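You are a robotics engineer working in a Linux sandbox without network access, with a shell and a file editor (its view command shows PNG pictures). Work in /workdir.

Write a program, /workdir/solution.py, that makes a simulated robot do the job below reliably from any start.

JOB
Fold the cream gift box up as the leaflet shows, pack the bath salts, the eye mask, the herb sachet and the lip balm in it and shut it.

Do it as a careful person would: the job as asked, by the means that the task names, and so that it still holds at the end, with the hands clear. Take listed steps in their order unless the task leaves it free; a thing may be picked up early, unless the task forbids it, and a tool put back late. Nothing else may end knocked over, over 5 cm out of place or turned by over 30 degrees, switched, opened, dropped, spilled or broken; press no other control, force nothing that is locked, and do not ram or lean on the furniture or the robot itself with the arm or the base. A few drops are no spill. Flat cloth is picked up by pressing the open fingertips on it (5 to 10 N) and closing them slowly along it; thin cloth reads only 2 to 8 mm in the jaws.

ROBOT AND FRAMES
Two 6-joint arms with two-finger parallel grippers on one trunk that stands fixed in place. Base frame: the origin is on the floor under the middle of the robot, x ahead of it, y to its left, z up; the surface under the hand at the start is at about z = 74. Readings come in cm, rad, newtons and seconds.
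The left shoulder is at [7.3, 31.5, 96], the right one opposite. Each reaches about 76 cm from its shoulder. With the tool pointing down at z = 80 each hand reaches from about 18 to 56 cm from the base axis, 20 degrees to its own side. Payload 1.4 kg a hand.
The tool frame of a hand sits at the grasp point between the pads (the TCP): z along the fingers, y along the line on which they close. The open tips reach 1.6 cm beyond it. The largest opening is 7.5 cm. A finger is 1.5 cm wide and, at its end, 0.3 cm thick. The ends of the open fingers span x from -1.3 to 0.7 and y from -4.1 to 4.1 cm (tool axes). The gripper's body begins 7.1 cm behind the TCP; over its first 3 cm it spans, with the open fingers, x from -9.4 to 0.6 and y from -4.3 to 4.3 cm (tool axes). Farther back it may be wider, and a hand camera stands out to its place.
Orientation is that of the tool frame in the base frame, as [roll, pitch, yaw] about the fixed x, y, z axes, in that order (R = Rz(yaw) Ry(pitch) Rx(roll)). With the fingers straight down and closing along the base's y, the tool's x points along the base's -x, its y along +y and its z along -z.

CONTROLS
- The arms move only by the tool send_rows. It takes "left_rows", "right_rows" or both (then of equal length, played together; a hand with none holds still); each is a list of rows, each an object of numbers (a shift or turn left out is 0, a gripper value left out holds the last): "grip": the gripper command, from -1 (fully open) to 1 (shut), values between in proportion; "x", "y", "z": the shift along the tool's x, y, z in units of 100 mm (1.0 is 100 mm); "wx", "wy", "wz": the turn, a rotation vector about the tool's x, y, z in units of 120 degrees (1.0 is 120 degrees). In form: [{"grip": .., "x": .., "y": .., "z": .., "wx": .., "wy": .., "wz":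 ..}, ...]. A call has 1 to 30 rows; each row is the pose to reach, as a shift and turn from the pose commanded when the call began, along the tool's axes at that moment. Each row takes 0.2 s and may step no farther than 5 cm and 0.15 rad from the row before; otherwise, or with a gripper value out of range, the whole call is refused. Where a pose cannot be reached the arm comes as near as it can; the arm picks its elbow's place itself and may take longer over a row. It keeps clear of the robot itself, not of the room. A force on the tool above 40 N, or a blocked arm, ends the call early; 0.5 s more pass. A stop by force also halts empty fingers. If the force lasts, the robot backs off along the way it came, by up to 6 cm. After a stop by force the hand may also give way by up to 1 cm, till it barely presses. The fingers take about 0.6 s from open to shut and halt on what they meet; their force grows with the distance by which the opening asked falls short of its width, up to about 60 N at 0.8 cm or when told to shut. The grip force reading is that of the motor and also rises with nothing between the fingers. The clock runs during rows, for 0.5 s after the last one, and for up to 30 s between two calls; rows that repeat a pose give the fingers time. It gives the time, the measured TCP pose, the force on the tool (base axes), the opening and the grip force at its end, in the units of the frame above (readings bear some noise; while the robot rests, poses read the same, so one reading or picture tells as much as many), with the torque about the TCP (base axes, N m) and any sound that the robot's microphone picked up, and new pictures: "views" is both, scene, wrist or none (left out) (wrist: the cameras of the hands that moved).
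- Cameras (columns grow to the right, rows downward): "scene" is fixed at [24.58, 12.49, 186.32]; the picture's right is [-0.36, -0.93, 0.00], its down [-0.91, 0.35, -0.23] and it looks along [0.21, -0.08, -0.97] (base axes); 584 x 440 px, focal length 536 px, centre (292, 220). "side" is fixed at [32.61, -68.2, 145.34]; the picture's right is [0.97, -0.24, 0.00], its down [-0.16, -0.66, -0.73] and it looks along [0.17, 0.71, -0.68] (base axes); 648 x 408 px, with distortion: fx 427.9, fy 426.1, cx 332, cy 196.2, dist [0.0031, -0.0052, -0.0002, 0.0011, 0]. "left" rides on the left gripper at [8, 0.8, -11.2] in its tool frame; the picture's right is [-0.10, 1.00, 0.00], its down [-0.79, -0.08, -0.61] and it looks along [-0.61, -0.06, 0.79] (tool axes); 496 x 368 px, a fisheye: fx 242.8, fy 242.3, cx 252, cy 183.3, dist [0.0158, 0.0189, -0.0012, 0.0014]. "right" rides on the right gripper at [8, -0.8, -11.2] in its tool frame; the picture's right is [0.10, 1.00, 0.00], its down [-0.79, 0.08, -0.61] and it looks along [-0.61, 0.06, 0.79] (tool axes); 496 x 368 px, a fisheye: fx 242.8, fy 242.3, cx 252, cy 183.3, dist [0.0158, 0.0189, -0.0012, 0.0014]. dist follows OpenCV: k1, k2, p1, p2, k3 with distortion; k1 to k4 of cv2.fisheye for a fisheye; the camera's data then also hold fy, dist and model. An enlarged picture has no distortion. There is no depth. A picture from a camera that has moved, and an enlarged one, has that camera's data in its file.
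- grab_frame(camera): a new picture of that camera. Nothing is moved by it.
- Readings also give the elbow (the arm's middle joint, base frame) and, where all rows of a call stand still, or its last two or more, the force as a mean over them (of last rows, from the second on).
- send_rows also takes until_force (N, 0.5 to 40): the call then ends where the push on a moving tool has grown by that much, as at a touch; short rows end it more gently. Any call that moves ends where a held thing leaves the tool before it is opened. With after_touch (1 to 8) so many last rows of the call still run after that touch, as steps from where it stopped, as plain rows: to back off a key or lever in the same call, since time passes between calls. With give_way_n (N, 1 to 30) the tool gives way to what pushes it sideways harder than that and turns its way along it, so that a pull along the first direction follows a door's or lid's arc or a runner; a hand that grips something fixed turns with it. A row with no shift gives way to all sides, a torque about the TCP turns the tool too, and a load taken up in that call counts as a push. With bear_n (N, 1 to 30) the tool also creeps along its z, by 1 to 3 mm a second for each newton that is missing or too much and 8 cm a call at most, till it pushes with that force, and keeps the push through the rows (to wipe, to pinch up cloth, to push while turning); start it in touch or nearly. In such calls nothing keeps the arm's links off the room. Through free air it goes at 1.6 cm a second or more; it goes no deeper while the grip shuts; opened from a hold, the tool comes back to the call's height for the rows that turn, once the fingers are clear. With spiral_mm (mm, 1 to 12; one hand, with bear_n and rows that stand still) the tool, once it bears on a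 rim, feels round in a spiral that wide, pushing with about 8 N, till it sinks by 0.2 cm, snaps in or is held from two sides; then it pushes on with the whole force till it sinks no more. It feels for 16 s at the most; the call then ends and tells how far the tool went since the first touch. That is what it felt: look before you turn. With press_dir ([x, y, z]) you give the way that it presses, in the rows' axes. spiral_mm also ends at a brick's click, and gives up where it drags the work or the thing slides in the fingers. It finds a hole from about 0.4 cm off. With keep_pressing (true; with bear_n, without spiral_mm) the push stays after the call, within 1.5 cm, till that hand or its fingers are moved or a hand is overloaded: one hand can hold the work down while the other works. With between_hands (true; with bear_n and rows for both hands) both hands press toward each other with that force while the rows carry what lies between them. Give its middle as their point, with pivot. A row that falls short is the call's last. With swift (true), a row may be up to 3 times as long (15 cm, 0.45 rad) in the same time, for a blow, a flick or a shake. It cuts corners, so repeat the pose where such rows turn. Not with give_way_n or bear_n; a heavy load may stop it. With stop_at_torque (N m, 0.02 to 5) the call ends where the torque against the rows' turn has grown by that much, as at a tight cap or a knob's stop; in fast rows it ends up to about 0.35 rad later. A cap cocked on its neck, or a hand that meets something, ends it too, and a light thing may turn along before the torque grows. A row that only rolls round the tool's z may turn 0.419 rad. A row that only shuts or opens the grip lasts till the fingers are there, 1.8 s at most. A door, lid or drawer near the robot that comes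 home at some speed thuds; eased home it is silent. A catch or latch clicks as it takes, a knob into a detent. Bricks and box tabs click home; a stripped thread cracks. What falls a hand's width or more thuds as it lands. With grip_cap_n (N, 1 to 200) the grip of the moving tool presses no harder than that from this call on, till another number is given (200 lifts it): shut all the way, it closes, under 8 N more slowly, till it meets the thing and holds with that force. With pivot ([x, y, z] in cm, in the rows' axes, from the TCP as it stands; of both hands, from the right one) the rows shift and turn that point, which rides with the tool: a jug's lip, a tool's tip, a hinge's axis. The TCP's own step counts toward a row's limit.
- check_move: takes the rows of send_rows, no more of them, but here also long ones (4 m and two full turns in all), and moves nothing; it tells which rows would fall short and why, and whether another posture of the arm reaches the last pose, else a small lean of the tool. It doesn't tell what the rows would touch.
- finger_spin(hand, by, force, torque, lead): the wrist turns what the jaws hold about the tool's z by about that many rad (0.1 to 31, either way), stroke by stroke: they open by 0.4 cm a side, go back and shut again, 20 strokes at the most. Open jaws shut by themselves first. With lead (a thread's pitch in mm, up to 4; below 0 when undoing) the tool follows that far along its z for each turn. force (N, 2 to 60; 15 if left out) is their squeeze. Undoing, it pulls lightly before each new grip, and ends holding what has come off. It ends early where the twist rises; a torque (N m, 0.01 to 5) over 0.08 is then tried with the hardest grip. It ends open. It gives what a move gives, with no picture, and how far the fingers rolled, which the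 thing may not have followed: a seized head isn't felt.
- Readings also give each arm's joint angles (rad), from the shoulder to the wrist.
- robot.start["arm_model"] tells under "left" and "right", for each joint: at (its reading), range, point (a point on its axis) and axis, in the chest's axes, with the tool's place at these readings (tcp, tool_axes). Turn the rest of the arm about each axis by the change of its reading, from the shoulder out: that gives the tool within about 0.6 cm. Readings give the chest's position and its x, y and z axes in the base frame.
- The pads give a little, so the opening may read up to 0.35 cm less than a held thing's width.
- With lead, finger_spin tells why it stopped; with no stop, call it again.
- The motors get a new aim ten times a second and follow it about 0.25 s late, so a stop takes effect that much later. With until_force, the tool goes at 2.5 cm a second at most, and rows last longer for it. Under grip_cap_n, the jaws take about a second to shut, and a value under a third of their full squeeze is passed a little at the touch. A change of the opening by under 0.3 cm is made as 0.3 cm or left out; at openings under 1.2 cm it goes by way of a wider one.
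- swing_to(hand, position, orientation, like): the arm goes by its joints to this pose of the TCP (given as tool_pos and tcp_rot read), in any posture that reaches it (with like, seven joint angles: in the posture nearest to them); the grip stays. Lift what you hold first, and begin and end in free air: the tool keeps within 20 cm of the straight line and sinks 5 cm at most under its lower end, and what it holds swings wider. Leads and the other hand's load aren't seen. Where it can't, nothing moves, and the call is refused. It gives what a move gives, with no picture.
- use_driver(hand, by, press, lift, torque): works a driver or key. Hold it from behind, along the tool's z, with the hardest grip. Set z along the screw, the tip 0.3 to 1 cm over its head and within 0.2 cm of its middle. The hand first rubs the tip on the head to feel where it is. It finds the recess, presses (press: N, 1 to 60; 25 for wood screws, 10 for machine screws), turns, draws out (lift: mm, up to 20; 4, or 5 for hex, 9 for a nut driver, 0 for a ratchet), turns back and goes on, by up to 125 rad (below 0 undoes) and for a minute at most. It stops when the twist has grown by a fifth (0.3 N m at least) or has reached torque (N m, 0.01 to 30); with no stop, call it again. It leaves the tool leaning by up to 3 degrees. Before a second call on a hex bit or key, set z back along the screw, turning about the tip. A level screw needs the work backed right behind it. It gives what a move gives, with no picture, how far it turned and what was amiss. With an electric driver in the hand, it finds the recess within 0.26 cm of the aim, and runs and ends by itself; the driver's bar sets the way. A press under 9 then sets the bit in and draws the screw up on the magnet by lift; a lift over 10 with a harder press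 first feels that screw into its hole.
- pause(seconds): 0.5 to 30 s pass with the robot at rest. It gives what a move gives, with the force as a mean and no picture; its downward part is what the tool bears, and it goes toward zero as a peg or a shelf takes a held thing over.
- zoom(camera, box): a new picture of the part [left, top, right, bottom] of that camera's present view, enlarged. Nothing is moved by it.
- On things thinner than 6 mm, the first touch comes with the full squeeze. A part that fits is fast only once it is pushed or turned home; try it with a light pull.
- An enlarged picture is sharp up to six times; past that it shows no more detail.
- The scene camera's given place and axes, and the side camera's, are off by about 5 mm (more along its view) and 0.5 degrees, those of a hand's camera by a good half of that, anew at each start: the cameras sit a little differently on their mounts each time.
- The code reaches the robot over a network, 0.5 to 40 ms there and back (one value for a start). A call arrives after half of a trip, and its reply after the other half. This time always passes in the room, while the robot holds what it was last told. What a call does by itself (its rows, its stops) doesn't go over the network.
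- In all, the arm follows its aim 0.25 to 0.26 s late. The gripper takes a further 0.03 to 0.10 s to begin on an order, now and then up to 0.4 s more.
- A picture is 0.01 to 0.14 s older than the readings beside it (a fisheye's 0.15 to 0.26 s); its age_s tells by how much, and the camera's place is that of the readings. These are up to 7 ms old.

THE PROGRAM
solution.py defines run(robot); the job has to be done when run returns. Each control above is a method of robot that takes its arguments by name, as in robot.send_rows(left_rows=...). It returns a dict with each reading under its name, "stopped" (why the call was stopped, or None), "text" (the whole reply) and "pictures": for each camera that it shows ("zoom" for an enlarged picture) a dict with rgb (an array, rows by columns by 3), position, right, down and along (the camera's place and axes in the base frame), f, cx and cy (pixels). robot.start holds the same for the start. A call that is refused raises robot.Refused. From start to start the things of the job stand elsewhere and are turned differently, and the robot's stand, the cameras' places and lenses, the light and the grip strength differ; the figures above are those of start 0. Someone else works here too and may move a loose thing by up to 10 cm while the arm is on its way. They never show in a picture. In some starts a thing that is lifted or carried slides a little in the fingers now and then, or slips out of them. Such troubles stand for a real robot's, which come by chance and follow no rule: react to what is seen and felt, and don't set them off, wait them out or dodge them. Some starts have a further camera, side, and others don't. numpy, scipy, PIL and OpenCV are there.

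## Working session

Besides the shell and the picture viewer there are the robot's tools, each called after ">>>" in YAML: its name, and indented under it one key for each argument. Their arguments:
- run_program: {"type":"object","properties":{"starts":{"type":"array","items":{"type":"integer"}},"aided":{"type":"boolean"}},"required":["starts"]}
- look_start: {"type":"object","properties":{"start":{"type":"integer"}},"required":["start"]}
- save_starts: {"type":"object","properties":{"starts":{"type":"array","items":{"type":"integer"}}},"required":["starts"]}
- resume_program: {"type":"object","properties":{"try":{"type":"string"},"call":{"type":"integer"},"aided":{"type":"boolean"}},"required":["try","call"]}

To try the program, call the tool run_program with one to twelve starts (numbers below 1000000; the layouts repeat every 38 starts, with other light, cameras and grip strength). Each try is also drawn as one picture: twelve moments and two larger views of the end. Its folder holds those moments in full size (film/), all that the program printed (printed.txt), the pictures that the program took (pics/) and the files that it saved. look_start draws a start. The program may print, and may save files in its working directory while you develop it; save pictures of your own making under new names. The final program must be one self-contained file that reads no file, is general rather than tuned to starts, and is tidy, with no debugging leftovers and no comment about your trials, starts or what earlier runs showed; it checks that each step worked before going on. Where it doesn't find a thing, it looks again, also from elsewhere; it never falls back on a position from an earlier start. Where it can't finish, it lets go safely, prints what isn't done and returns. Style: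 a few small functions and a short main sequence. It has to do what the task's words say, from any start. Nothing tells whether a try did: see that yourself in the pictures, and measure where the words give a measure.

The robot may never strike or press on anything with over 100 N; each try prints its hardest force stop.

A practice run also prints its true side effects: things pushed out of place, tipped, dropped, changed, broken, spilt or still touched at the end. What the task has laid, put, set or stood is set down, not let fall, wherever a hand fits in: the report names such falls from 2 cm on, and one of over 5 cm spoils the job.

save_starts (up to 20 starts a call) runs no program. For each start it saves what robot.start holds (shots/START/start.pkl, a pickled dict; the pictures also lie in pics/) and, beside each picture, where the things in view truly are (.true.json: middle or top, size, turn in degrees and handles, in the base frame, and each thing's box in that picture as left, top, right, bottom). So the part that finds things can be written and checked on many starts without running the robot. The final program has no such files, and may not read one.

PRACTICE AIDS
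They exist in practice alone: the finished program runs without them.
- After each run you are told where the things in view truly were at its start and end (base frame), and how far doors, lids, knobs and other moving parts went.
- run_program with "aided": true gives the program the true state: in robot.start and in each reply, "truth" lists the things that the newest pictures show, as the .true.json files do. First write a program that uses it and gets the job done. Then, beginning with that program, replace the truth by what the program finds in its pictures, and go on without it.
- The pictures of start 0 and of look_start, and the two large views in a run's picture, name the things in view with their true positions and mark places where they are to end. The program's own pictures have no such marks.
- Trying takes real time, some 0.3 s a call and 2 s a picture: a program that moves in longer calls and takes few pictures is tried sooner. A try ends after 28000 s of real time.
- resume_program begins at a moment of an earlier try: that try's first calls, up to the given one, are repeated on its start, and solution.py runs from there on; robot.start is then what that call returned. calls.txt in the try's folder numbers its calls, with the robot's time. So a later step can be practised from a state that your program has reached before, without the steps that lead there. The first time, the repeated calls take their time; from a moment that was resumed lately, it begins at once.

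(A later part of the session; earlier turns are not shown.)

```bash
cd /workdir && cat src/plan.py
```

```text
# ---------------------------------------------------------------- choosing postures and ways

Step = namedtuple("Step", "pose width angles axes load squeeze", defaults=(np.eye(3), 0.0, 0.0))
Step.__doc__ = """A hand's pose in the box frame, its opening, the creases' angles by then, the pushed panel's axes (along
its crease, out from it, into it), the force that it should take, and one to keep up towards the crease."""

PIN_FORCE = 24.0
ELBOW_RESERVE = np.array([0, 0, 0.18, 0, 0, 0])
FLOOR = list(product((-5.5, -3, 0, 3, 5.5), (-5, -2.5, 0, 2.5, 5)))
LEGS = {(6, 0): 0.0, (2, 0): 0.1, (0, 0): 0.2, (12, 0): 0.2, (0, 8): 0.2}    # a way's ends: cm up, cm back along the tool, and the cost
DETOURS = np.array([[0, -1, 0.3, 0.5, 0, 0], [0, 1, -1.6, 0.6, 0, 0], [0, 0, 0, 0, 0, 3]])    # joints' turns: up, outward, round


class Work:
    """The robot and what it knows of its workplace."""

    def __init__(self, robot):
        self.robot, self.belief = robot, Belief()
        self.arms = [Arm(robot, hand, self.belief) for hand in SIDE]
        self.things, self.edge, self.holder = np.zeros((0, 4)), 0.0, None

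    def other(self, arm):
        return self.arms[arm is self.arms[0]]

    def panels(self, angles):
        return self.belief.box @ np.array(list(folded({**self.belief.angles, **angles}).values()))

    def turned(self, vector):
        return self.belief.box[:3, :3] @ vector

    def view(self, arm):
        """A picture from a hand's camera; the joints' offsets differ a little from posture to posture."""
        self.belief.doubt(arm.hand, 0.004)
        return View(self.belief, self.robot.grab_frame(camera=arm.hand)["pictures"][arm.hand], arm, self.blockers())

    def blockers(self):
        return np.vstack([arm_balls(arm.hand, arm.q + self.belief[arm.hand], arm.width) for arm in self.arms])

    def aim(self, arm):
        """Corrects where a hand is taken to be, by a picture from where it stands."""
        return fit_box(self.view(arm))

    def on_table(self, point):
        """How far behind the table's edge a point of the box frame lies."""
        return carry(self.belief.box, point)[0] - self.edge


def bulk(arm):
    return arm_balls(arm.hand, arm.wanted + arm.belief[arm.hand], arm.width)


def awkward(work, hand, q, width, panels, touching=(), others=(), push=None, budget=np.inf):
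    """What speaks against a posture (infinite if it can't be taken or is over budget), and the room that it takes up."""
    aim = q if push is None else q + push @ jacobian(hand, q)[:3] / STIFFNESS
    low, high = JOINT_LOW + work.belief[hand], JOINT_HIGH + work.belief[hand]
    margin = np.min([q - low - ELBOW_RESERVE, high - q, aim - low, high - aim + 0.03] / np.array([1, 1, 1.7, 1, 1, 0.8]))
    cost = penalty(margin, 0.04, 0.25)
    if margin < 0.01 or cost > budget:
        return np.inf, None
    balls = arm_balls(hand, q, width)
    room = balls if push is None else np.vstack([arm_balls(hand, aim, width)[:-LINKS], balls])
    gap = min([gaps_to_ledge(room[:-LINKS], 1, TRUNK_FRONT, TRUNK_TOP).min() - 0.3] + [gap_between(room, other) for other in others])
    cost += penalty(gap, 1.0, 3.5) + penalty(gap_between(balls, work.things), 0.7, 2.5)
    if cost > budget:
        return np.inf, None
    gaps, table = gaps_to_panels(balls, panels), gaps_to_ledge(balls, -1, work.edge, TABLE)
    gaps[np.resize([name in touching for name in PANELS], len(gaps)), :2 * len(FINGER)] += 1.4
    table[:2 * len(FINGER)] += 1.0
    return cost + penalty(min(gaps.min(), table.min()), 0.3, 1.3), room


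def stroke_cost(work, arm, steps, touching, others=()):
    """The same for a whole stroke, judged by some of its steps."""
    total, room, postures = 0.0, [], []
    for step in steps:
        postures.append(joints_for(arm.hand, work.belief.box @ step.pose))
        if np.any((postures[-1] < JOINT_LOW) | (postures[-1] > JOINT_HIGH)):
            return np.inf, None
    for step, q in zip(steps, postures):
        push = work.turned(step.axes @ [0, -step.squeeze, step.load]) if step.load else None
        cost, balls = awkward(work, arm.hand, q, step.width, work.panels(step.angles), touching, others, push)
        if cost > UNFIT:
            return np.inf, None
        total, room = max(total, cost) + 0.2 * min(total, cost), room + [balls]
    return total, room


def choose_pin(work, arm, spots, steps, others):
    """Where and how a hand best presses the card down, out of the way of a stroke. spots: (cost, (x, y))"""
    panels, side = np.vstack([work.panels(step.angles) for step in steps]), SIDE[arm.hand]
    options = [(cost + (tilt / 50) ** 2 + abs(camera) / 900, (spot, side * way, tilt, side * way + camera))
               for cost, spot in spots if work.on_table([*spot, 0]) > 2
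               for way, tilt, camera in product(range(60, 181, 24), (12, 22, 31, 40), (0, -45, 45, -90, 90, 180))]
    if arm is work.holder:
        here = carry(inverse(work.belief.box), arm.goal[:3, 3])[:2]
        options += [(cost - 1.0, "stay") for cost, spot in spots if np.linalg.norm(here - spot) < 1.5]

    def pose(option):
        return arm.goal if option == "stay" else rigid(lean(*option[1:]), carry(work.belief.box, [*option[0], CARD]))

    best, cost = cheapest(options, lambda option, budget: awkward(work, arm.hand, joints_for(arm.hand, pose(option)), 0, panels,
                                                                  (), others, -PIN_FORCE * UP, min(budget, UNFIT))[0])
    return None if best in (None, "stay") else inverse(work.belief.box) @ pose(best), cost


def share_out(work, options, keys, touching, spots):
    """The cost, the arm that works, its option and the other one's pin. keys(option) gives telling steps of the work."""
    best = (np.inf, None, None, None)
    for arm in work.arms:
        left = list(options)
        for _ in range(3):
            option, cost = cheapest(left, lambda option, _: stroke_cost(work, arm, keys(option), touching)[0])
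            if cost >= best[0]:
                break
            steps, left = keys(option), [pair for pair in left if pair[1] != option]
            pin, more = choose_pin(work, work.other(arm), spots, steps, stroke_cost(work, arm, steps, touching)[1])
            best = min(best, (cost + more, arm, option, pin), key=lambda plan: plan[0])
            if more < 1.5:
                break
    return best


def way(arm, pose, leave, arrive, *detour):
    """Joint readings that lead to a pose: straight out, across with a detour, straight in."""
    def off(end, up, back):
        return shifted(end, up * UP - back * end[:3, 2])

    first, bulge = arm.line(off(arm.goal, *leave), pace=2.0), detour @ DETOURS
    last = [arm.joints(off(pose, *row)) for row in np.linspace(arrive, (0, 0), sum(arrive) // 2 + 1)]
    turns = np.abs(last[0] - first[-1]) + 2 * np.abs(bulge)
    part = np.linspace(0, 1, int((turns / [0.075, 0.075, 0.1, 0.1, 0.12, 0.13]).max()) + 2)[1:-1, None]
    return first + list(first[-1] + part * (last[0] - first[-1]) + np.sin(np.pi * part) * bulge) + last


def travel(work, arm, pose, width=None, may_ask=True):
    """Takes a hand through free air to a pose; the other arm may be asked to make way."""
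    panels, others = work.panels({}), [bulk(work.other(arm))]
    widths = (arm.width, arm.width if width is None else width)
    ends = np.array([arm.goal[:3, 3], pose[:3, 3]])

    def cost_at(q, opening):
        at_end = np.linalg.norm(ends - arm.true_pose(q)[:3, 3], axis=1).min() < 2.5
        return awkward(work, arm.hand, q + work.belief[arm.hand], opening, panels, PANELS if at_end else (), others)[0]

    def cost(option, budget):
        path, highest = way(arm, pose, *option), 0.0
        for k in sorted(range(len(path)), key=lambda k: k % 4):
            highest = max(highest, cost_at(path[k], np.interp(k, (0, len(path)), widths)) - anyway)
            if highest >= min(budget, UNFIT):
                return np.inf
        return highest

    anyway = min(max(map(cost_at, (arm.wanted, arm.joints(pose)), widths)), 1000)
    options = product(LEGS, LEGS, (0, 0.15, 0.3, 0.5), (0, 0.25, -0.25), (0, 0.3, -0.3))
    best, _ = cheapest([(LEGS[option[0]] + LEGS[option[1]] + 1.5 * np.abs(option[2:]).sum(), option) for option in options], cost)
    if best:
        arm.follow(way(arm, pose, *best), width=widths if abs(widths[1] - widths[0]) > 0.3 else None)
    elif may_ask and not work.holder:
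        park(work, work.other(arm), False)
        travel(work, arm, pose, width, False)
    else:
        raise Trouble(f"the {arm.hand} arm finds no clear way")


def park(work, arm, may_ask=True):
    pose = rigid(lean(0, 0, SIDE[arm.hand] * 140), [25, SIDE[arm.hand] * 43, 94])
    if apart(arm.goal, pose)[0] > 3:
        travel(work, arm, pose, None, may_ask)


def let_go(work):
    """Takes the hand that presses the card down off it."""
    arm, work.holder = work.holder, None
    if arm:
        arm.follow([arm.wanted] * 4)
        arm.shift(1.5 * UP)


def pin_down(work, arm, pin):
    """Presses the card down with shut fingers; with no pin given, the hand stays on the present one."""
    if pin is None:
        return
    let_go(work)
    park(work, work.other(arm))
    pose = work.belief.box @ pin
    travel(work, arm, shifted(pose, 1.2 * UP), 0)
    arm.move(pose, pace=0.5)
    arm.press(-0.7 * PIN_FORCE * UP)
    arm.follow([arm.wanted] * 3, push=arm.push * np.clip(PIN_FORCE / max(arm.force[2], 1), 1.0, 1.6))
    work.holder = arm


def brace(work, force):
    """The pressing hand also pushes that way (box frame), against what is to come."""
    arm = work.holder
    arm.follow([arm.wanted] * 2, push=work.turned(force) + arm.push[2] * UP)


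def sweep(work, arm, steps, offset=0.0, most=15.0, pace=0.7):
    """Pushes a panel through the steps, adding force for as long as the fingertips lag. Tells whether they stayed on it."""
    extra, width = np.zeros(3), arm.width
    for step in steps:
        axes = work.turned(step.axes)
        for _ in range(2):
            force = extra + [0, -step.squeeze, step.load]
            force /= max(1.0, np.linalg.norm(force) / most)
            arm.move(shifted(work.belief.box @ step.pose, offset), pace=pace, push=axes @ force,
                     width=None if abs(step.width - width) < 0.3 else (width, step.width))
            width, lack = step.width, arm.lack @ axes * [1, not step.squeeze, 1]
            extra = (force - [0, -step.squeeze, step.load] + 0.8 * arm.force_for(axes @ lack) @ axes) * [1, not step.squeeze, 1]
            work.note(arm, step, force)
            if step.squeeze > 5 and arm.lack @ axes[:, 1] > 1.5:
                return False
            if np.linalg.norm(lack) < 0.9:
                break
    return True
```

```bash
cd /workdir && cat src/arm.py src/dev.py src/m1.py src/model.py src/place.py src/body.py
```

```text
# ---------------------------------------------------------------- moving the soft arms

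STIFFNESS = np.array([80.0, 80.0, 80.0, 20.0, 10.0, 10.0]) * 100      # N cm for a radian
FLEX = 0.08                                                           # unread give, as a share of the read one
DRAG_UP = np.array([5.0, 13.0, 12.0, 10.0, 9.0, 7.0]) / 1000          # how far a moving joint trails its aim
DRAG_DOWN = np.array([5.0, 20.0, 12.0, 12.0, 9.0, 7.0]) / 1000
OPEN = 7.5


class Trouble(Exception):
    pass


class Arm:
    """Moves a hand through true poses, allowing for its joints' offsets, friction and softness."""

    def __init__(self, robot, hand, belief):
        self.robot, self.hand, self.belief = robot, hand, belief
        self.read(robot.start)
        self.rest()

    def read(self, reply):
        R = Rotation.from_euler("xyz", reply[self.hand + "_tcp_rot"]).as_matrix()
        self.read_pose = rigid(R, reply[self.hand + "_tool_pos"] + TIP * R[:, 2])
        self.width, self.force = reply[self.hand + "_width"], np.array(reply[self.hand + "_force"])

    def rest(self):
        """Starts afresh from where the hand is, as the robot does after a stop."""
        self.aim, self.lead, self.push = self.read_pose, np.zeros(6), np.zeros(6)
        self.wanted = self.q

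    @property
    def q(self):
        q = joints_for(self.hand, self.read_pose)
        return q - FLEX * (joints_for(self.hand, self.aim) - q - self.lead)

    def true_pose(self, q):
        return forward(self.hand, q + self.belief[self.hand])[0]

    @property
    def pose(self):
        return self.true_pose(self.q)

    @property
    def goal(self):
        return self.true_pose(self.wanted)

    @property
    def lack(self):
        return self.goal[:3, 3] - self.pose[:3, 3]

    def joints(self, pose):
        return joints_for(self.hand, pose) - self.belief[self.hand]

    def force_for(self, shift):
        """The push (N) that would shift the free fingertips that far."""
        J = jacobian(self.hand, self.wanted)[:3]
        return np.linalg.solve(J * ((1 + FLEX) / STIFFNESS) @ J.T, shift)

    def line(self, *poses, pace=2.5):
        """Joint readings along straight lines through the poses, pace cm a row."""
        path, start = [], self.goal
        for pose in poses:
            far, angle = apart(start, pose)
            n = int(max(far / pace, angle / min(0.11, 0.07 * pace))) + 1
            path += [self.joints(between(start, pose, k / n)) for k in range(1, n + 1)]
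            start = pose
        return path

    def script(self, path, push=(0, 0, 0), width=None, hold=0):
        """Aims and openings that play a path while the push on the fingertips (N) goes over to the one given."""
        if np.any((path < JOINT_LOW - 0.03) | (path > JOINT_HIGH + 0.03)):
            raise Trouble(f"the {self.hand} arm can't reach that far")
        aims, pushes = [self.aim], np.linspace(self.push, np.pad(push, (0, 6 - len(push))), len(path) + 1)[1:]
        for q, force in zip(path, pushes):
            self.lead = np.clip(self.lead + 6 * (q - self.wanted), np.minimum(self.lead, -DRAG_DOWN),
                                np.maximum(self.lead, DRAG_UP))
            self.wanted, self.push = q, force
            q = q + self.lead + force @ jacobian(self.hand, q) * (1 + FLEX) / STIFFNESS
            last, aim = aims[-1], forward(self.hand, np.clip(q, JOINT_LOW + 0.01, JOINT_HIGH - 0.01))[0]
            far, angle = apart(last, aim)
            n = int(max(far / 4.6, angle / 0.145)) + 1
            aims += [between(last, aim, k / n) for k in range(1, n + 1)]
        widths = [None] * len(aims) if width is None else np.linspace(*np.resize(width, 2), len(aims))
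        steps = list(zip(aims, widths))[1:]
        return steps + steps[-1:] * hold

    def row(self, aim, width):
        to_tcp = rigid(np.eye(3), -TIP * UP)
        step = inverse(self.aim @ to_tcp) @ aim @ to_tcp
        numbers = [*step[:3, 3] / 10, *np.degrees(rotvec(step[:3, :3])) / 120]
        row = dict(zip(("x", "y", "z", "wx", "wy", "wz"), map(float, numbers)))
        return row if width is None else {**row, "grip": float(1 - 2 * width / OPEN)}

    def follow(self, path, push=(0, 0, 0), width=None, hold=0, **options):
        play({self: self.script(path, push, width, hold)}, **options)

    def move(self, *poses, pace=2.5, **options):
        self.follow(self.line(*poses, pace=pace), **options)

    def shift(self, by, **options):
        self.move(shifted(self.goal, by), **options)

    def settle(self, within=0.1):
        """In free air: takes up what the hand still lacks of its goal."""
        for _ in range(3):
            if np.linalg.norm(self.lack) < within:
                break
            goal, self.wanted = self.wanted, self.q
            self.lead = np.clip(joints_for(self.hand, self.aim) - self.wanted, -2 * DRAG_DOWN, 2 * DRAG_UP)
            self.follow([goal])

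    def grip(self, width, **options):
        self.follow([self.wanted], push=self.push, width=width, **options)

    def press(self, force):
        """Pushes with that force (N) from where the fingertips are."""
        self.wanted, force = self.q, np.pad(force, (0, 6 - len(force)))
        self.lead = np.clip(6 * (force @ jacobian(self.hand, self.wanted)) / STIFFNESS, -DRAG_DOWN, DRAG_UP) * 0.5
        self.follow([self.wanted] * (2 + int(np.linalg.norm(force) / 3)), push=force)


def play(scripts, **options):
    """Sends each arm its script, all at once."""
    count = max(map(len, scripts.values()))
    for first in range(0, count, 30):
        parts = {arm: (steps + steps[-1:] * count)[first:min(first + 30, count)] for arm, steps in scripts.items()}
        rows = {arm.hand + "_rows": [arm.row(*step) for step in steps] for arm, steps in parts.items()}
        reply = next(iter(scripts)).robot.send_rows(**rows, **options)
        stopped = reply["stopped"] or next((key for key in reply if "out of reach" in key), None)
        for arm, steps in parts.items():
            arm.read(reply)
            arm.aim = steps[-1][0]
            if stopped:
                arm.rest()
        if stopped:
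            raise Trouble(f"a move was stopped: {stopped}")


import pickle, base64, time
np.set_printoptions(precision=2,suppress=True,linewidth=170)
SHORT={'right side':'side+','left side':'side-','right front ear':'front ear+','left front ear':'front ear-','right back ear':'back ear+','left back ear':'back ear-','front wall':'front','wall top':'top','inner wall':'inner','back wall':'back','lid':'lid','right lid wing':'wing+','left lid wing':'wing-','lid flap':'flap'}
import builtins
def print(*a,**k):
    if STATE!='dry': builtins.print(*a,file=open('notes.txt','a'))
    if STATE=='dry' or not str(a[0]).startswith('  '): builtins.print(*a,**k)
class Spy:
    def __init__(s,robot): s.r=robot; s.start=robot.start; s.T={}; s.n=0; s.log=[]; s.Refused=robot.Refused; s.clock=0; s.note(robot.start)
    def note(s,r):
        s.now={t['name']:t for t in r.get('truth',[])}; s.T.update(s.now); s.clock=r.get('clock',s.clock); s.last=r
        for k,v in r.items():
            if any(w in k for w in('sound','heard','micro','click','thud')): print('  !!',s.n,k,v)
        s.log.append({'n':s.n,**{k:v for k,v in r.items() if k not in('pictures','text')}})
    def __getattr__(s,name):
        def f(**kw):
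            r=getattr(s.r,name)(**kw); s.n+=1; s.note(r); return r
        return f
    def angles(s,T=None): return {SHORT[n[15:]]:t['now'] for n,t in (T or s.now).items() if 'now' in t and n[15:] in SHORT}
def brief(d): return ' '.join(f"{k.replace(' ear','E').replace('front','f').replace('back','b').replace('side','s')}={v:.0f}" for k,v in d.items() if abs(v)>.5)
def true_edge(start):
    t=next(t for t in start['truth'] if t['name']=='cream gift box'); return EDGES[min(EDGES,key=lambda k:np.hypot(k[0]-t['centre'][0],k[1]-t['centre'][1]))]
class Dev(Work):
    verbose=True; dry=False
    def __init__(s,robot):
        Work.__init__(s,Spy(robot)); s.views=[]; s.marks={}; s.t0=time.time()
        s.cams={k:{a:b for a,b in v.items() if a!='rgb'}|{'shape':v['rgb'].shape} for k,v in robot.start.get('pictures',{}).items()}
        if STATE and STATE!='dry':
            d=pickle.loads(base64.b64decode(STATE)); s.belief.x,s.belief.P,s.things,s.cams,s.robot.n,s.robot.T=d['x'],d['P'],d['things'],d['cams'],d['n'],d['T']
            for a,v in zip(s.arms,d['arms']): a.__dict__.update(v)
            s.__dict__.update(d.get('more',{})); s.holder=next((a for a in s.arms if a.hand==d['holder']),None)
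    def mark(s,name):
        s.marks[name]=dict(holder=s.holder and s.holder.hand,x=s.belief.x.copy(),P=s.belief.P.copy(),things=s.things,cams=s.cams,n=s.robot.n,T=dict(s.robot.T),arms=[{k:v for k,v in a.__dict__.items() if k not in('robot','belief')} for a in s.arms],
            more={k:v for k,v in s.__dict__.items() if k in('edge','gifts','board','leaflet','packed')})
        t=s.robot.T.get('cream gift box',{})
        print(f'== {name} call {s.robot.n} t={s.robot.clock:.0f} real {time.time()-s.t0:.0f} box',t.get('centre'),t.get('yaw'),t.get('tilt'),brief(s.robot.angles(s.robot.T)))
    def save(s): pickle.dump(dict(log=s.robot.log,marks=s.marks,views=s.views,joints=JOINTS),open('log.pkl','wb'))
    def zoom(s,cam='scene',c=(0,3,2),half=15):
        pic=s.cams[cam]; P=carry(s.belief.box,c)
        u=pixels(pic,carry(inverse(camera_pose(pic)),P)); k=half*pic['f']/np.linalg.norm(P-pic['position']); H,W=pic['shape'][:2]
        return s.robot.zoom(camera=cam,box=[int(v) for v in (max(0,u[0]-k*W/H),max(0,u[1]-k),min(W,u[0]+k*W/H),min(H,u[1]+k))])['pictures']['zoom']
    def sync(s):
        t=s.robot.T['cream gift box']; y=np.radians(t['yaw']); y+=2*np.pi*round((s.belief['box'][3]-y)/2/np.pi)
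        s.belief.assume('box',[*t['centre'][:2],74,y],[.05,.05,.02,.007])
        for k,v in s.robot.angles(s.robot.T).items(): s.belief.assume(k,v,.3)
    def keep(s,pic,arm=None):
        s.views.append(dict(pic=pic,hand=arm and arm.hand,x=s.belief.x.copy(),P=s.belief.P.copy(),n=s.robot.n,T=dict(s.robot.T),arms=[{k:v for k,v in a.__dict__.items() if k not in('robot','belief')} for a in s.arms]))
    def look(s,arm=None):
        if arm: s.keep(s.robot.grab_frame(camera=arm.hand)['pictures'][arm.hand],arm)
        s.keep(s.zoom(c=(0,5,2),half=21)); s.sync()
    def aim(s,arm):
        if s.dry: return 1
        p=arm.pose; v=s.view(arm); s.keep(v.pic,arm); s.sync(); share=fit_box(v); print(f'  aim {share:.2f}',s.belief.box[:3,:3].T@(arm.pose-p)[:3,3]); return share
    def local(s,a): return carry(inverse(s.belief.box),a.pose[:3,3])
    def note(s,arm,step,force):
        if s.verbose:
            A=s.robot.angles(); print('  ',s.robot.n,' '.join(f"{v:.0f}>{A.get(k,np.nan):.0f}" for k,v in step.angles.items()),s.local(arm),'lack',s.belief.box[:3,:3].T@arm.lack,'F',force.round(1))
    def calibrate(s,a):
        sg=SIDE[a.hand]
        for k,(v,R) in enumerate((((0,0,14),lean(sg*140,15,sg*160)),((-4,-sg*2,7),lean(sg*120,35,sg*120)),((5,-sg*2,7),lean(sg*70,20,sg*70)))):
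            T=rigid(R,carry(s.belief.box,v))
            if joint_margin(a.hand,T)<.08: print('skip',k); continue
            travel(s,a,T,7.5 if k==0 else 0); a.follow([a.wanted],hold=2)
            view=s.view(a); s.keep(view.pic,a); fit_fingertips(view); fit_box(view)
        print(a.hand,(s.belief[a.hand]*1000).round(0),s.belief[a.hand+' camera'][:3]); park(s,a)
    def true_board(s):
        g=np.array([s.robot.T[n]['centre'] for n in('bath salts','eye mask','lip balm','herb sachet')]); a=unit((g[3]-g[0])*[1,1,0]); c=g.mean(0)*[1,1,0]
        s.things=np.array([[*(c+y*a+x*cross(UP,a)+75.2*UP),2.0] for x in(-4.5,-1.5,1.5,4.5) for y in np.arange(-13,13.1,2.6)])
    def begin(s):
        s.sync(); s.true_board(); s.edge=true_edge(s.robot.start)
        for a in s.arms: park(s,a)
        for a in s.arms: s.calibrate(a)
        s.zoom(); s.sync()
_share=share_out
def share_out(*a):
    t=time.time(); c,*p=_share(*a)
    if c<UNFIT: print(f'  plan {c:.1f} at',a[0].belief['box'][[0,1,3]]*[1,1,57.3],p[0].hand,p[1],'pin',*(['stay'] if p[2] is None else [p[2][:2,3],(-p[2][:3,2]).round(2),p[2][:3,0].round(1)]),f'{time.time()-t:.1f}s')
    return c,*p
_slide=slide
def slide(work,place):
    r=_slide(work,place); print('  slid',r,place*[1,1,1,57.3],work.belief['box']*[1,1,1,57.3]); return r
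def steps_run(robot,todo):
    w=Dev(robot); names=[n for n,_ in todo]
    try:
        for name,f in todo[names.index(FROM)+1 if FROM else 0:]:
            f(w); w.mark(name)
            if name==UNTIL: break
    except Trouble as e: print('TROUBLE',e); w.mark('trouble')
    finally: w.save()
def explain(work,hand,q,width,others=()):
    B=arm_balls(hand,q,width); g=gaps_to_panels(B,work.panels({})); k=np.unravel_index(g.argmin(),g.shape)
    return f"margin {np.minimum(q-JOINT_LOW,JOINT_HIGH-q)} panel {list(PANELS)[k[0]]} ball {k[1]} {g.min():.1f} table {(B[:,2]-B[:,3]-TABLE).min():.1f} things {gap_between(B,work.things):.1f} trunk {gaps_to_ledge(B[:-LINKS],1,TRUNK_FRONT,TRUNK_TOP).min():.1f} other {[round(gap_between(B[:-4],o),1) for o in others]}"
_travel=travel
def travel(work,arm,pose,*a):
    try: _travel(work,arm,pose,*a)
    except Trouble as e:
        if 'clear way' in str(e):
            for T in(arm.goal,pose): print('   ',T[:3,3],explain(work,arm.hand,joints_for(arm.hand,T),arm.width,[bulk(work.other(arm))]))
        raise

_play=play; JOINTS=[]
def play(scripts,**o):
    before={a:joints_for(a.hand,a.read_pose) for a in scripts}; _play(scripts,**o)
    for a in scripts: JOINTS.append((a.robot.n,a.hand,before[a],joints_for(a.hand,a.read_pose),joints_for(a.hand,a.aim),a.wanted,a.lead,a.push,a.force))
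EDGES={(47.1, -4.6): 29.6, (46.4, -1.6): 24.6, (36.0, -15.1): 23.8, (48.0, -33.9): 28.6, (52.8, -7.5): 32.8, (42.6, -17.1): 23.8, (40.0, -19.8): 23.4, (51.0, -16.0): 29.2, (29.3, -6.5): 13.6, (49.5, -14.8): 26.4, (42.8, -19.5): 14.4, (33.0, -10.9): 18.2, (45.4, -19.2): 29.4, (43.2, -8.8): 29.6, (35.9, -18.1): 19.8, (41.4, -5.6): 14.2, (45.7, -14.6): 34.0, (38.4, -18.6): 24.2, (46.5, -20.7): 34.0, (48.1, -12.8): 27.8, (42.8, -7.9): 26.8, (43.5, -28.6): 27.2, (43.4, -2.5): 27.8, (53.4, -23.9): 33.8, (53.6, -25.0): 38.4, (38.9, -16.5): 19.0, (51.0, -20.1): 33.6, (35.2, -18.2): 19.6, (47.2, -3.9): 28.8, (35.6, -18.7): 22.2, (47.5, -8.5): 24.8, (52.5, -17.9): 29.0, (41.0, -9.7): 24.4, (45.6, -23.3): 29.0, (43.6, -20.2): 23.6, (42.0, -22.7): 23.8, (46.5, -4.2): 33.4, (34.3, -6.1): 19.6}
TODO=([('begin',Dev.begin)]+[(n,lambda w,n=n:fold_flap(w,n,side_steps,raise_side,lambda a:a[n]>72)) for n in('side-','side+')]
      +[(n.replace(' ',''),lambda w,n=n:fold_ear(w,n)) for n in('back ear+','back ear-','front ear-','front ear+')]
      +[('front',lambda w:fold_flap(w,'front',roll_steps,roll_over,lambda a:a['front']+a['top']+a['inner']>255)),
        ('back',lambda w:fold_flap(w,'back',lid_steps,raise_back,lambda a:a['back']>40))]
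      +[(n,lambda w,n=n:fold_wing(w,n)) for n in('wing+','wing-')]+[('flap',fold_tuck)])
GOAL=(42,-14,165)
def run(robot): steps_run(robot,TODO)


# ---------------------------------------------------------------- the box
# Box frame (cm): origin under the middle of the floor, x to its right side, y to the lid, z up.

TABLE = 74.0
CARD = 0.3


def mirrored(half):
    return half + [(-x, y) for x, y in reversed(half)]


def box_panels():
    """name: (parent, a point of the crease, the way out from the crease, outline in the flat blank)"""
    panels = {
        "floor": (None, (0, 0), (0, 0), mirrored([(8.65, -7.91), (8.65, 7.91)])),
        "front": ("floor", (0, -7.91), (0, -1), mirrored([(8.62, -7.91), (8.77, -8.4), (8.77, -12.81)])),
        "top": ("front", (0, -12.81), (0, -1), mirrored([(8.33, -12.81), (8.33, -13.5)])),
        "inner": ("top", (0, -13.5), (0, -1), mirrored([(8.32, -13.5), (8.03, -18.08), (6.5, -18.08), (6.2, -18.38),
                                                       (3.22, -18.38), (2.95, -18.08)])),
        "back": ("floor", (0, 7.91), (0, 1), mirrored([(8.6, 7.91), (8.6, 12.81)])),
        "lid": ("back", (0, 12.81), (0, 1), mirrored([(8.22, 12.81), (8.22, 27.6)])),
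        "flap": ("lid", (0, 27.6), (0, 1), mirrored([(7.68, 27.6), (6.5, 31.62)])),
    }
    for s, tag in ((1, "+"), (-1, "-")):
        for name, parent, at, out, outline in (
            ("side", "floor", (8.65, 0), (1, 0), [(8.65, -7.57), (13.5, -7.57), (13.5, 7.57), (8.65, 7.57)]),
            ("front ear", "side" + tag, (0, -7.57), (0, -1),
             [(8.95, -7.57), (8.95, -13.45), (12.28, -13.45), (13.3, -11.43), (13.3, -7.57)]),
            ("back ear", "side" + tag, (0, 7.57), (0, 1),
             [(8.95, 7.57), (13.28, 7.57), (13.28, 11.2), (12.26, 13.17), (8.95, 13.17)]),
            ("wing", "lid", (8.2, 0), (1, 0), [(8.2, 13.44), (8.95, 13.6), (9.75, 14.12), (10.6, 15.05), (11.4, 16.25),
                                               (12.22, 17.88), (12.22, 25.25), (8.2, 26.86)]),
        ):
            panels[name + tag] = (parent, (s * at[0], at[1]), (s * out[0], out[1]), [(s * x, y) for x, y in outline])
    return panels


PANELS = box_panels()
SLOTS = [[(s * 2.9, -7.45), (s * 6.55, -7.45), (s * 6.55, -6.96), (s * 2.9, -6.96)] for s in (1, -1)]


def folded(angles):
    """For each panel, the map from the flat blank to the box frame at these crease angles (degrees)."""
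    maps = {"floor": np.eye(4)}
    for name, (parent, at, out, _) in PANELS.items():
        if parent:
            R = rotation(np.radians(angles.get(name, 0.0)) * np.array([out[1], -out[0], 0]))
            pivot = np.array([*at, CARD / 2])
            maps[name] = maps[parent] @ rigid(R, pivot - R @ pivot)
    return maps


# ---------------------------------------------------------------- putting the box where the hands have room

EASY = 4.0          # a plan that costs less is good enough
DRAG_FORCE = 8.0


@contextmanager
def supposing(work, place):
    """Lets the box stand elsewhere, in thought."""
    index, real = work.belief.index["box"], work.belief["box"]
    work.belief.x[index] = place
    yield
    work.belief.x[index] = real


def card_points(work):
    return place_points(np.array(list(folded(work.belief.angles).values()))[EDGE_PANEL], EDGE_POINT)[::3]


def clearance(work, points, place):
    """The least by which the card is clear of things and of the trunk, and its middle behind the table's edge."""
    points = carry(placed(place), points)
    return min(gap_between(np.pad(points, ((0, 0), (0, 1))), work.things) - 1.5, points[:, 0].min() - TRUNK_FRONT - 1.5,
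               points[:, 0].mean() - work.edge - 3, place[0] - work.edge - 4)


def walls_up(work):
    return [name for name in ("side+", "side-") if work.belief.angles[name] > 60]


def free_places(work, liked):
    """Places to which the box can be slid, those near the one liked first. A flat blank keeps its turn."""
    here, points = work.belief["box"], card_points(work)
    turns = np.radians(liked[2] + np.arange(-45, 46, 15)) if walls_up(work) else here[3:]
    places = [np.array([x, y, here[2], here[3] + (yaw - here[3] + np.pi) % (2 * np.pi) - np.pi])
              for x, y, yaw in product(liked[0] + np.arange(-3, 16, 3), liked[1] + np.arange(-16, 13, 4), turns)]
    places.sort(key=lambda p: np.hypot(p[0] - liked[0], (p[1] - liked[1]) / 2) + 8 * (1 - np.cos(p[3] - np.radians(liked[2]))) ** 0.5)
    least = min(clearance(work, points, here) - 0.3, 0)
    return (p for p in places if clearance(work, points, p) > 0
            and all(clearance(work, points, between) > least for between in np.linspace(here, p, 8)))


def holds(work):
    """Ways to take hold of the box, with their cost: jaws on a side wall, or else a finger on the floor."""
    now = work.belief.angles
    if walls_up(work):
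        return [(abs(spot) / 20 + (slant / 30) ** 2, grip_step(name, {name: 86}, (s * 11.8, spot), turn(UP, slant) @ [-s, 0, 0], camera))
                for name in walls_up(work) for s in [PANELS[name][2][0]]
                for spot, slant, camera in product((0, -3, 3), (0, -20, 20), (1, -1))]
    return [((tilt / 50) ** 2 + np.hypot(*spot) / 30, Step(rigid(lean(way, tilt, way + camera), [*spot, CARD]), 0.0, now, -np.eye(3), DRAG_FORCE))
            for spot, way, tilt, camera in product(((0, 0), (0, -5), (0, 5), (5, 0)), range(0, 360, 45), (8, 25), (0, 90, -90))]


def slide(work, place):
    """Slides the box towards a place, as far as one hand can with one hold."""
    here, gripped = work.belief["box"], bool(walls_up(work))

    def cost(option, budget):
        arm, step, part = option
        total = 0.0
        for at in np.linspace(here + part * (place - here), here, 4):
            with supposing(work, at):
                total = max(total, stroke_cost(work, arm, [step, drawn_back(step)], PANELS)[0])
            if total > min(budget, UNFIT):
                return np.inf
        return total

    best, _ = cheapest([(so_far + 6 * (1 - part), (arm, step, part)) for so_far, step in holds(work)
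                        for arm in work.arms for part in (1.0, 0.6, 0.3)], cost)
    if not best:
        raise Trouble("no hand can move the box")
    arm, step, part = best
    park(work, work.other(arm))
    travel(work, arm, work.belief.box @ drawn_back(step).pose, 3.5 * gripped)
    work.aim(arm)
    here = work.belief["box"]
    arm.move(work.belief.box @ step.pose, pace=1.0)
    push = np.zeros(3) if gripped else DRAG_FORCE * (0.5 * unit((place - here)[:3] * [1, 1, 0]) - UP)
    arm.grip(0, hold=1) if gripped else arm.press(push * UP)
    held, start = inverse(work.belief.box) @ arm.goal, arm.pose
    arm.follow([arm.wanted] * 2, push=push)
    arm.move(*[placed(at) @ held for at in np.linspace(here, here + part * (place - here), 9)[1:]], pace=1.2, push=push, hold=2)
    box = arm.pose @ inverse(start) @ work.belief.box
    turned = rotvec(box[:3, :3] @ work.belief.box[:3, :3].T)[2] * gripped
    work.belief.assume("box", [*box[:2, 3], here[2], here[3] + turned], [1.0, 1.0, 0.05, 0.06])
    arm.grip(3.0, hold=1) if gripped else arm.follow([arm.wanted] * 3)
    arm.move(arm.goal @ rigid(np.eye(3), -4 * UP), pace=1.5)
    work.look(arm)
    return part == 1


def bring(work, place):
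    let_go(work)
    for attempt in range(5):
        if slide(work, place):
            return
    raise Trouble("the box doesn't get to its place")


def with_room(work, liked, plan):
    """plan() gives a cost and what is to be done; if that is too awkward where the box stands, the box is moved first."""
    for attempt in range(4):
        cost, *found = plan()
        if cost < EASY * (1 + attempt) and cost < UNFIT:
            return found
        let_go(work)
        tried = []
        for place in islice(free_places(work, liked), 60):
            with supposing(work, place):
                tried.append((plan()[0], place))
            if tried[-1][0] < 0.75 * EASY + len(tried) / 15:
                break
        lowest, place = min(tried, key=lambda pair: pair[0], default=(np.inf, None))
        if lowest < min(cost - 1, UNFIT):
            bring(work, place)
        elif cost < UNFIT:
            return plan()[1:]
    raise Trouble("the hands find no room for it")


# ---------------------------------------------------------------- keeping clear; bulk is told as balls: x, y, z, radius

def beads(a, b, count):
    return np.linspace(a, b, count).tolist()


FINGER = np.array(beads([0.2, 0.3, -1.6, 0.4], [-1.6, 0.3, -1.6, 0.4], 3)
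                  + beads([0.0, 0.5, -3.0, 0.6], [-2.8, 0.5, -3.0, 0.6], 3)
                  + beads([-0.3, 0.9, -4.8, 0.9], [-4.2, 0.9, -4.8, 0.9], 4)
                  + beads([-0.6, 1.2, -7.0, 1.3], [-8.2, 1.2, -7.2, 1.3], 5))
PALM = np.array([[x, y, -9.8, 1.9] for x in (-1.2, -4.4, -7.6) for y in (-2.7, 0, 2.7)]
                + beads([-4.4, 0, -13.0, 3.5], [-4.4, 0, -16.0, 3.5], 2)
                + beads([0.5, 0, -13.0, 1.2], [5.5, 0, -13.2, 1.2], 3) + [[8.6, 0, -13.6, 2.2]])
UNFIT = 12.0
LINKS = 6           # how many of an arm's balls make up its forearm
TRUNK_FRONT, TRUNK_TOP = 15.0, 85.0
PANEL_GAPS = np.array([cv2.distanceTransform(1 - mask, cv2.DIST_L2, 5) / 10 for mask in PANEL_MASKS])


def hand_balls(pose, width):
    finger = FINGER + [0, width / 2, 0, 0]
    balls = np.vstack([finger, finger * [1, -1, 1, 1], PALM])
    return np.column_stack([carry(pose, balls[:, :3]), balls[:, 3]])


def arm_balls(hand, q, width):
    """The fingers first, then the rest of the hand, then the links."""
    pose, (_, _, elbow, fore, wrist, _), axes = forward(hand, q)
    links = [[*wrist, 4.0], [*(wrist + 5.0 * SIDE[hand] * axes[4]), 4.0], *beads([*fore, 4.5], [*(elbow + 3 * UP), 6.0], LINKS)]
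    return np.vstack([hand_balls(pose, width), links])


def gap_between(a, b):
    return (cdist(a[:, :3], b[:, :3]) - a[:, 3:] - b[:, 3]).min(initial=np.inf)


def gaps_to_ledge(balls, facing, front, top):
    """For the table or the trunk, whose front faces along x (1) or against it (-1)."""
    return np.hypot(np.maximum(facing * (balls[:, 0] - front), 0), np.maximum(balls[:, 2] - top, 0)) - balls[:, 3]


def gaps_to_panels(balls, poses):
    local = (balls[:, :3] - poses[:, None, :3, 3]) @ poses[:, :3, :3]
    cell = np.clip((local[..., :2] + 35) * 10, 0, 699).astype(int)
    beside = PANEL_GAPS[np.arange(len(poses))[:, None] % len(PANELS), cell[..., 1], cell[..., 0]] + np.maximum(local[..., 1] - 35, 0)
    return np.hypot(beside, np.maximum(np.abs(local[..., 2] - CARD / 2) - CARD / 2, 0)) - balls[:, 3]


def penalty(gap, least, enough):
    """Nothing with room enough, 1 at the least gap, and soon more than UNFIT below that."""
    short = max(0.0, (enough - gap) / (enough - least))
    return short ** 2 + 100 * max(0.0, short - 1)


def cheapest(options, cost):
    """Of (cost so far, option) pairs, the one that is cheapest with its further cost(option, budget); and that sum."""
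    best, lowest = None, np.inf
    for so_far, option in sorted(options, key=lambda pair: pair[0]):
        if so_far >= lowest:
            break
        total = so_far + cost(option, lowest - so_far)
        if total < lowest:
            best, lowest = option, total
    return best, lowest
```

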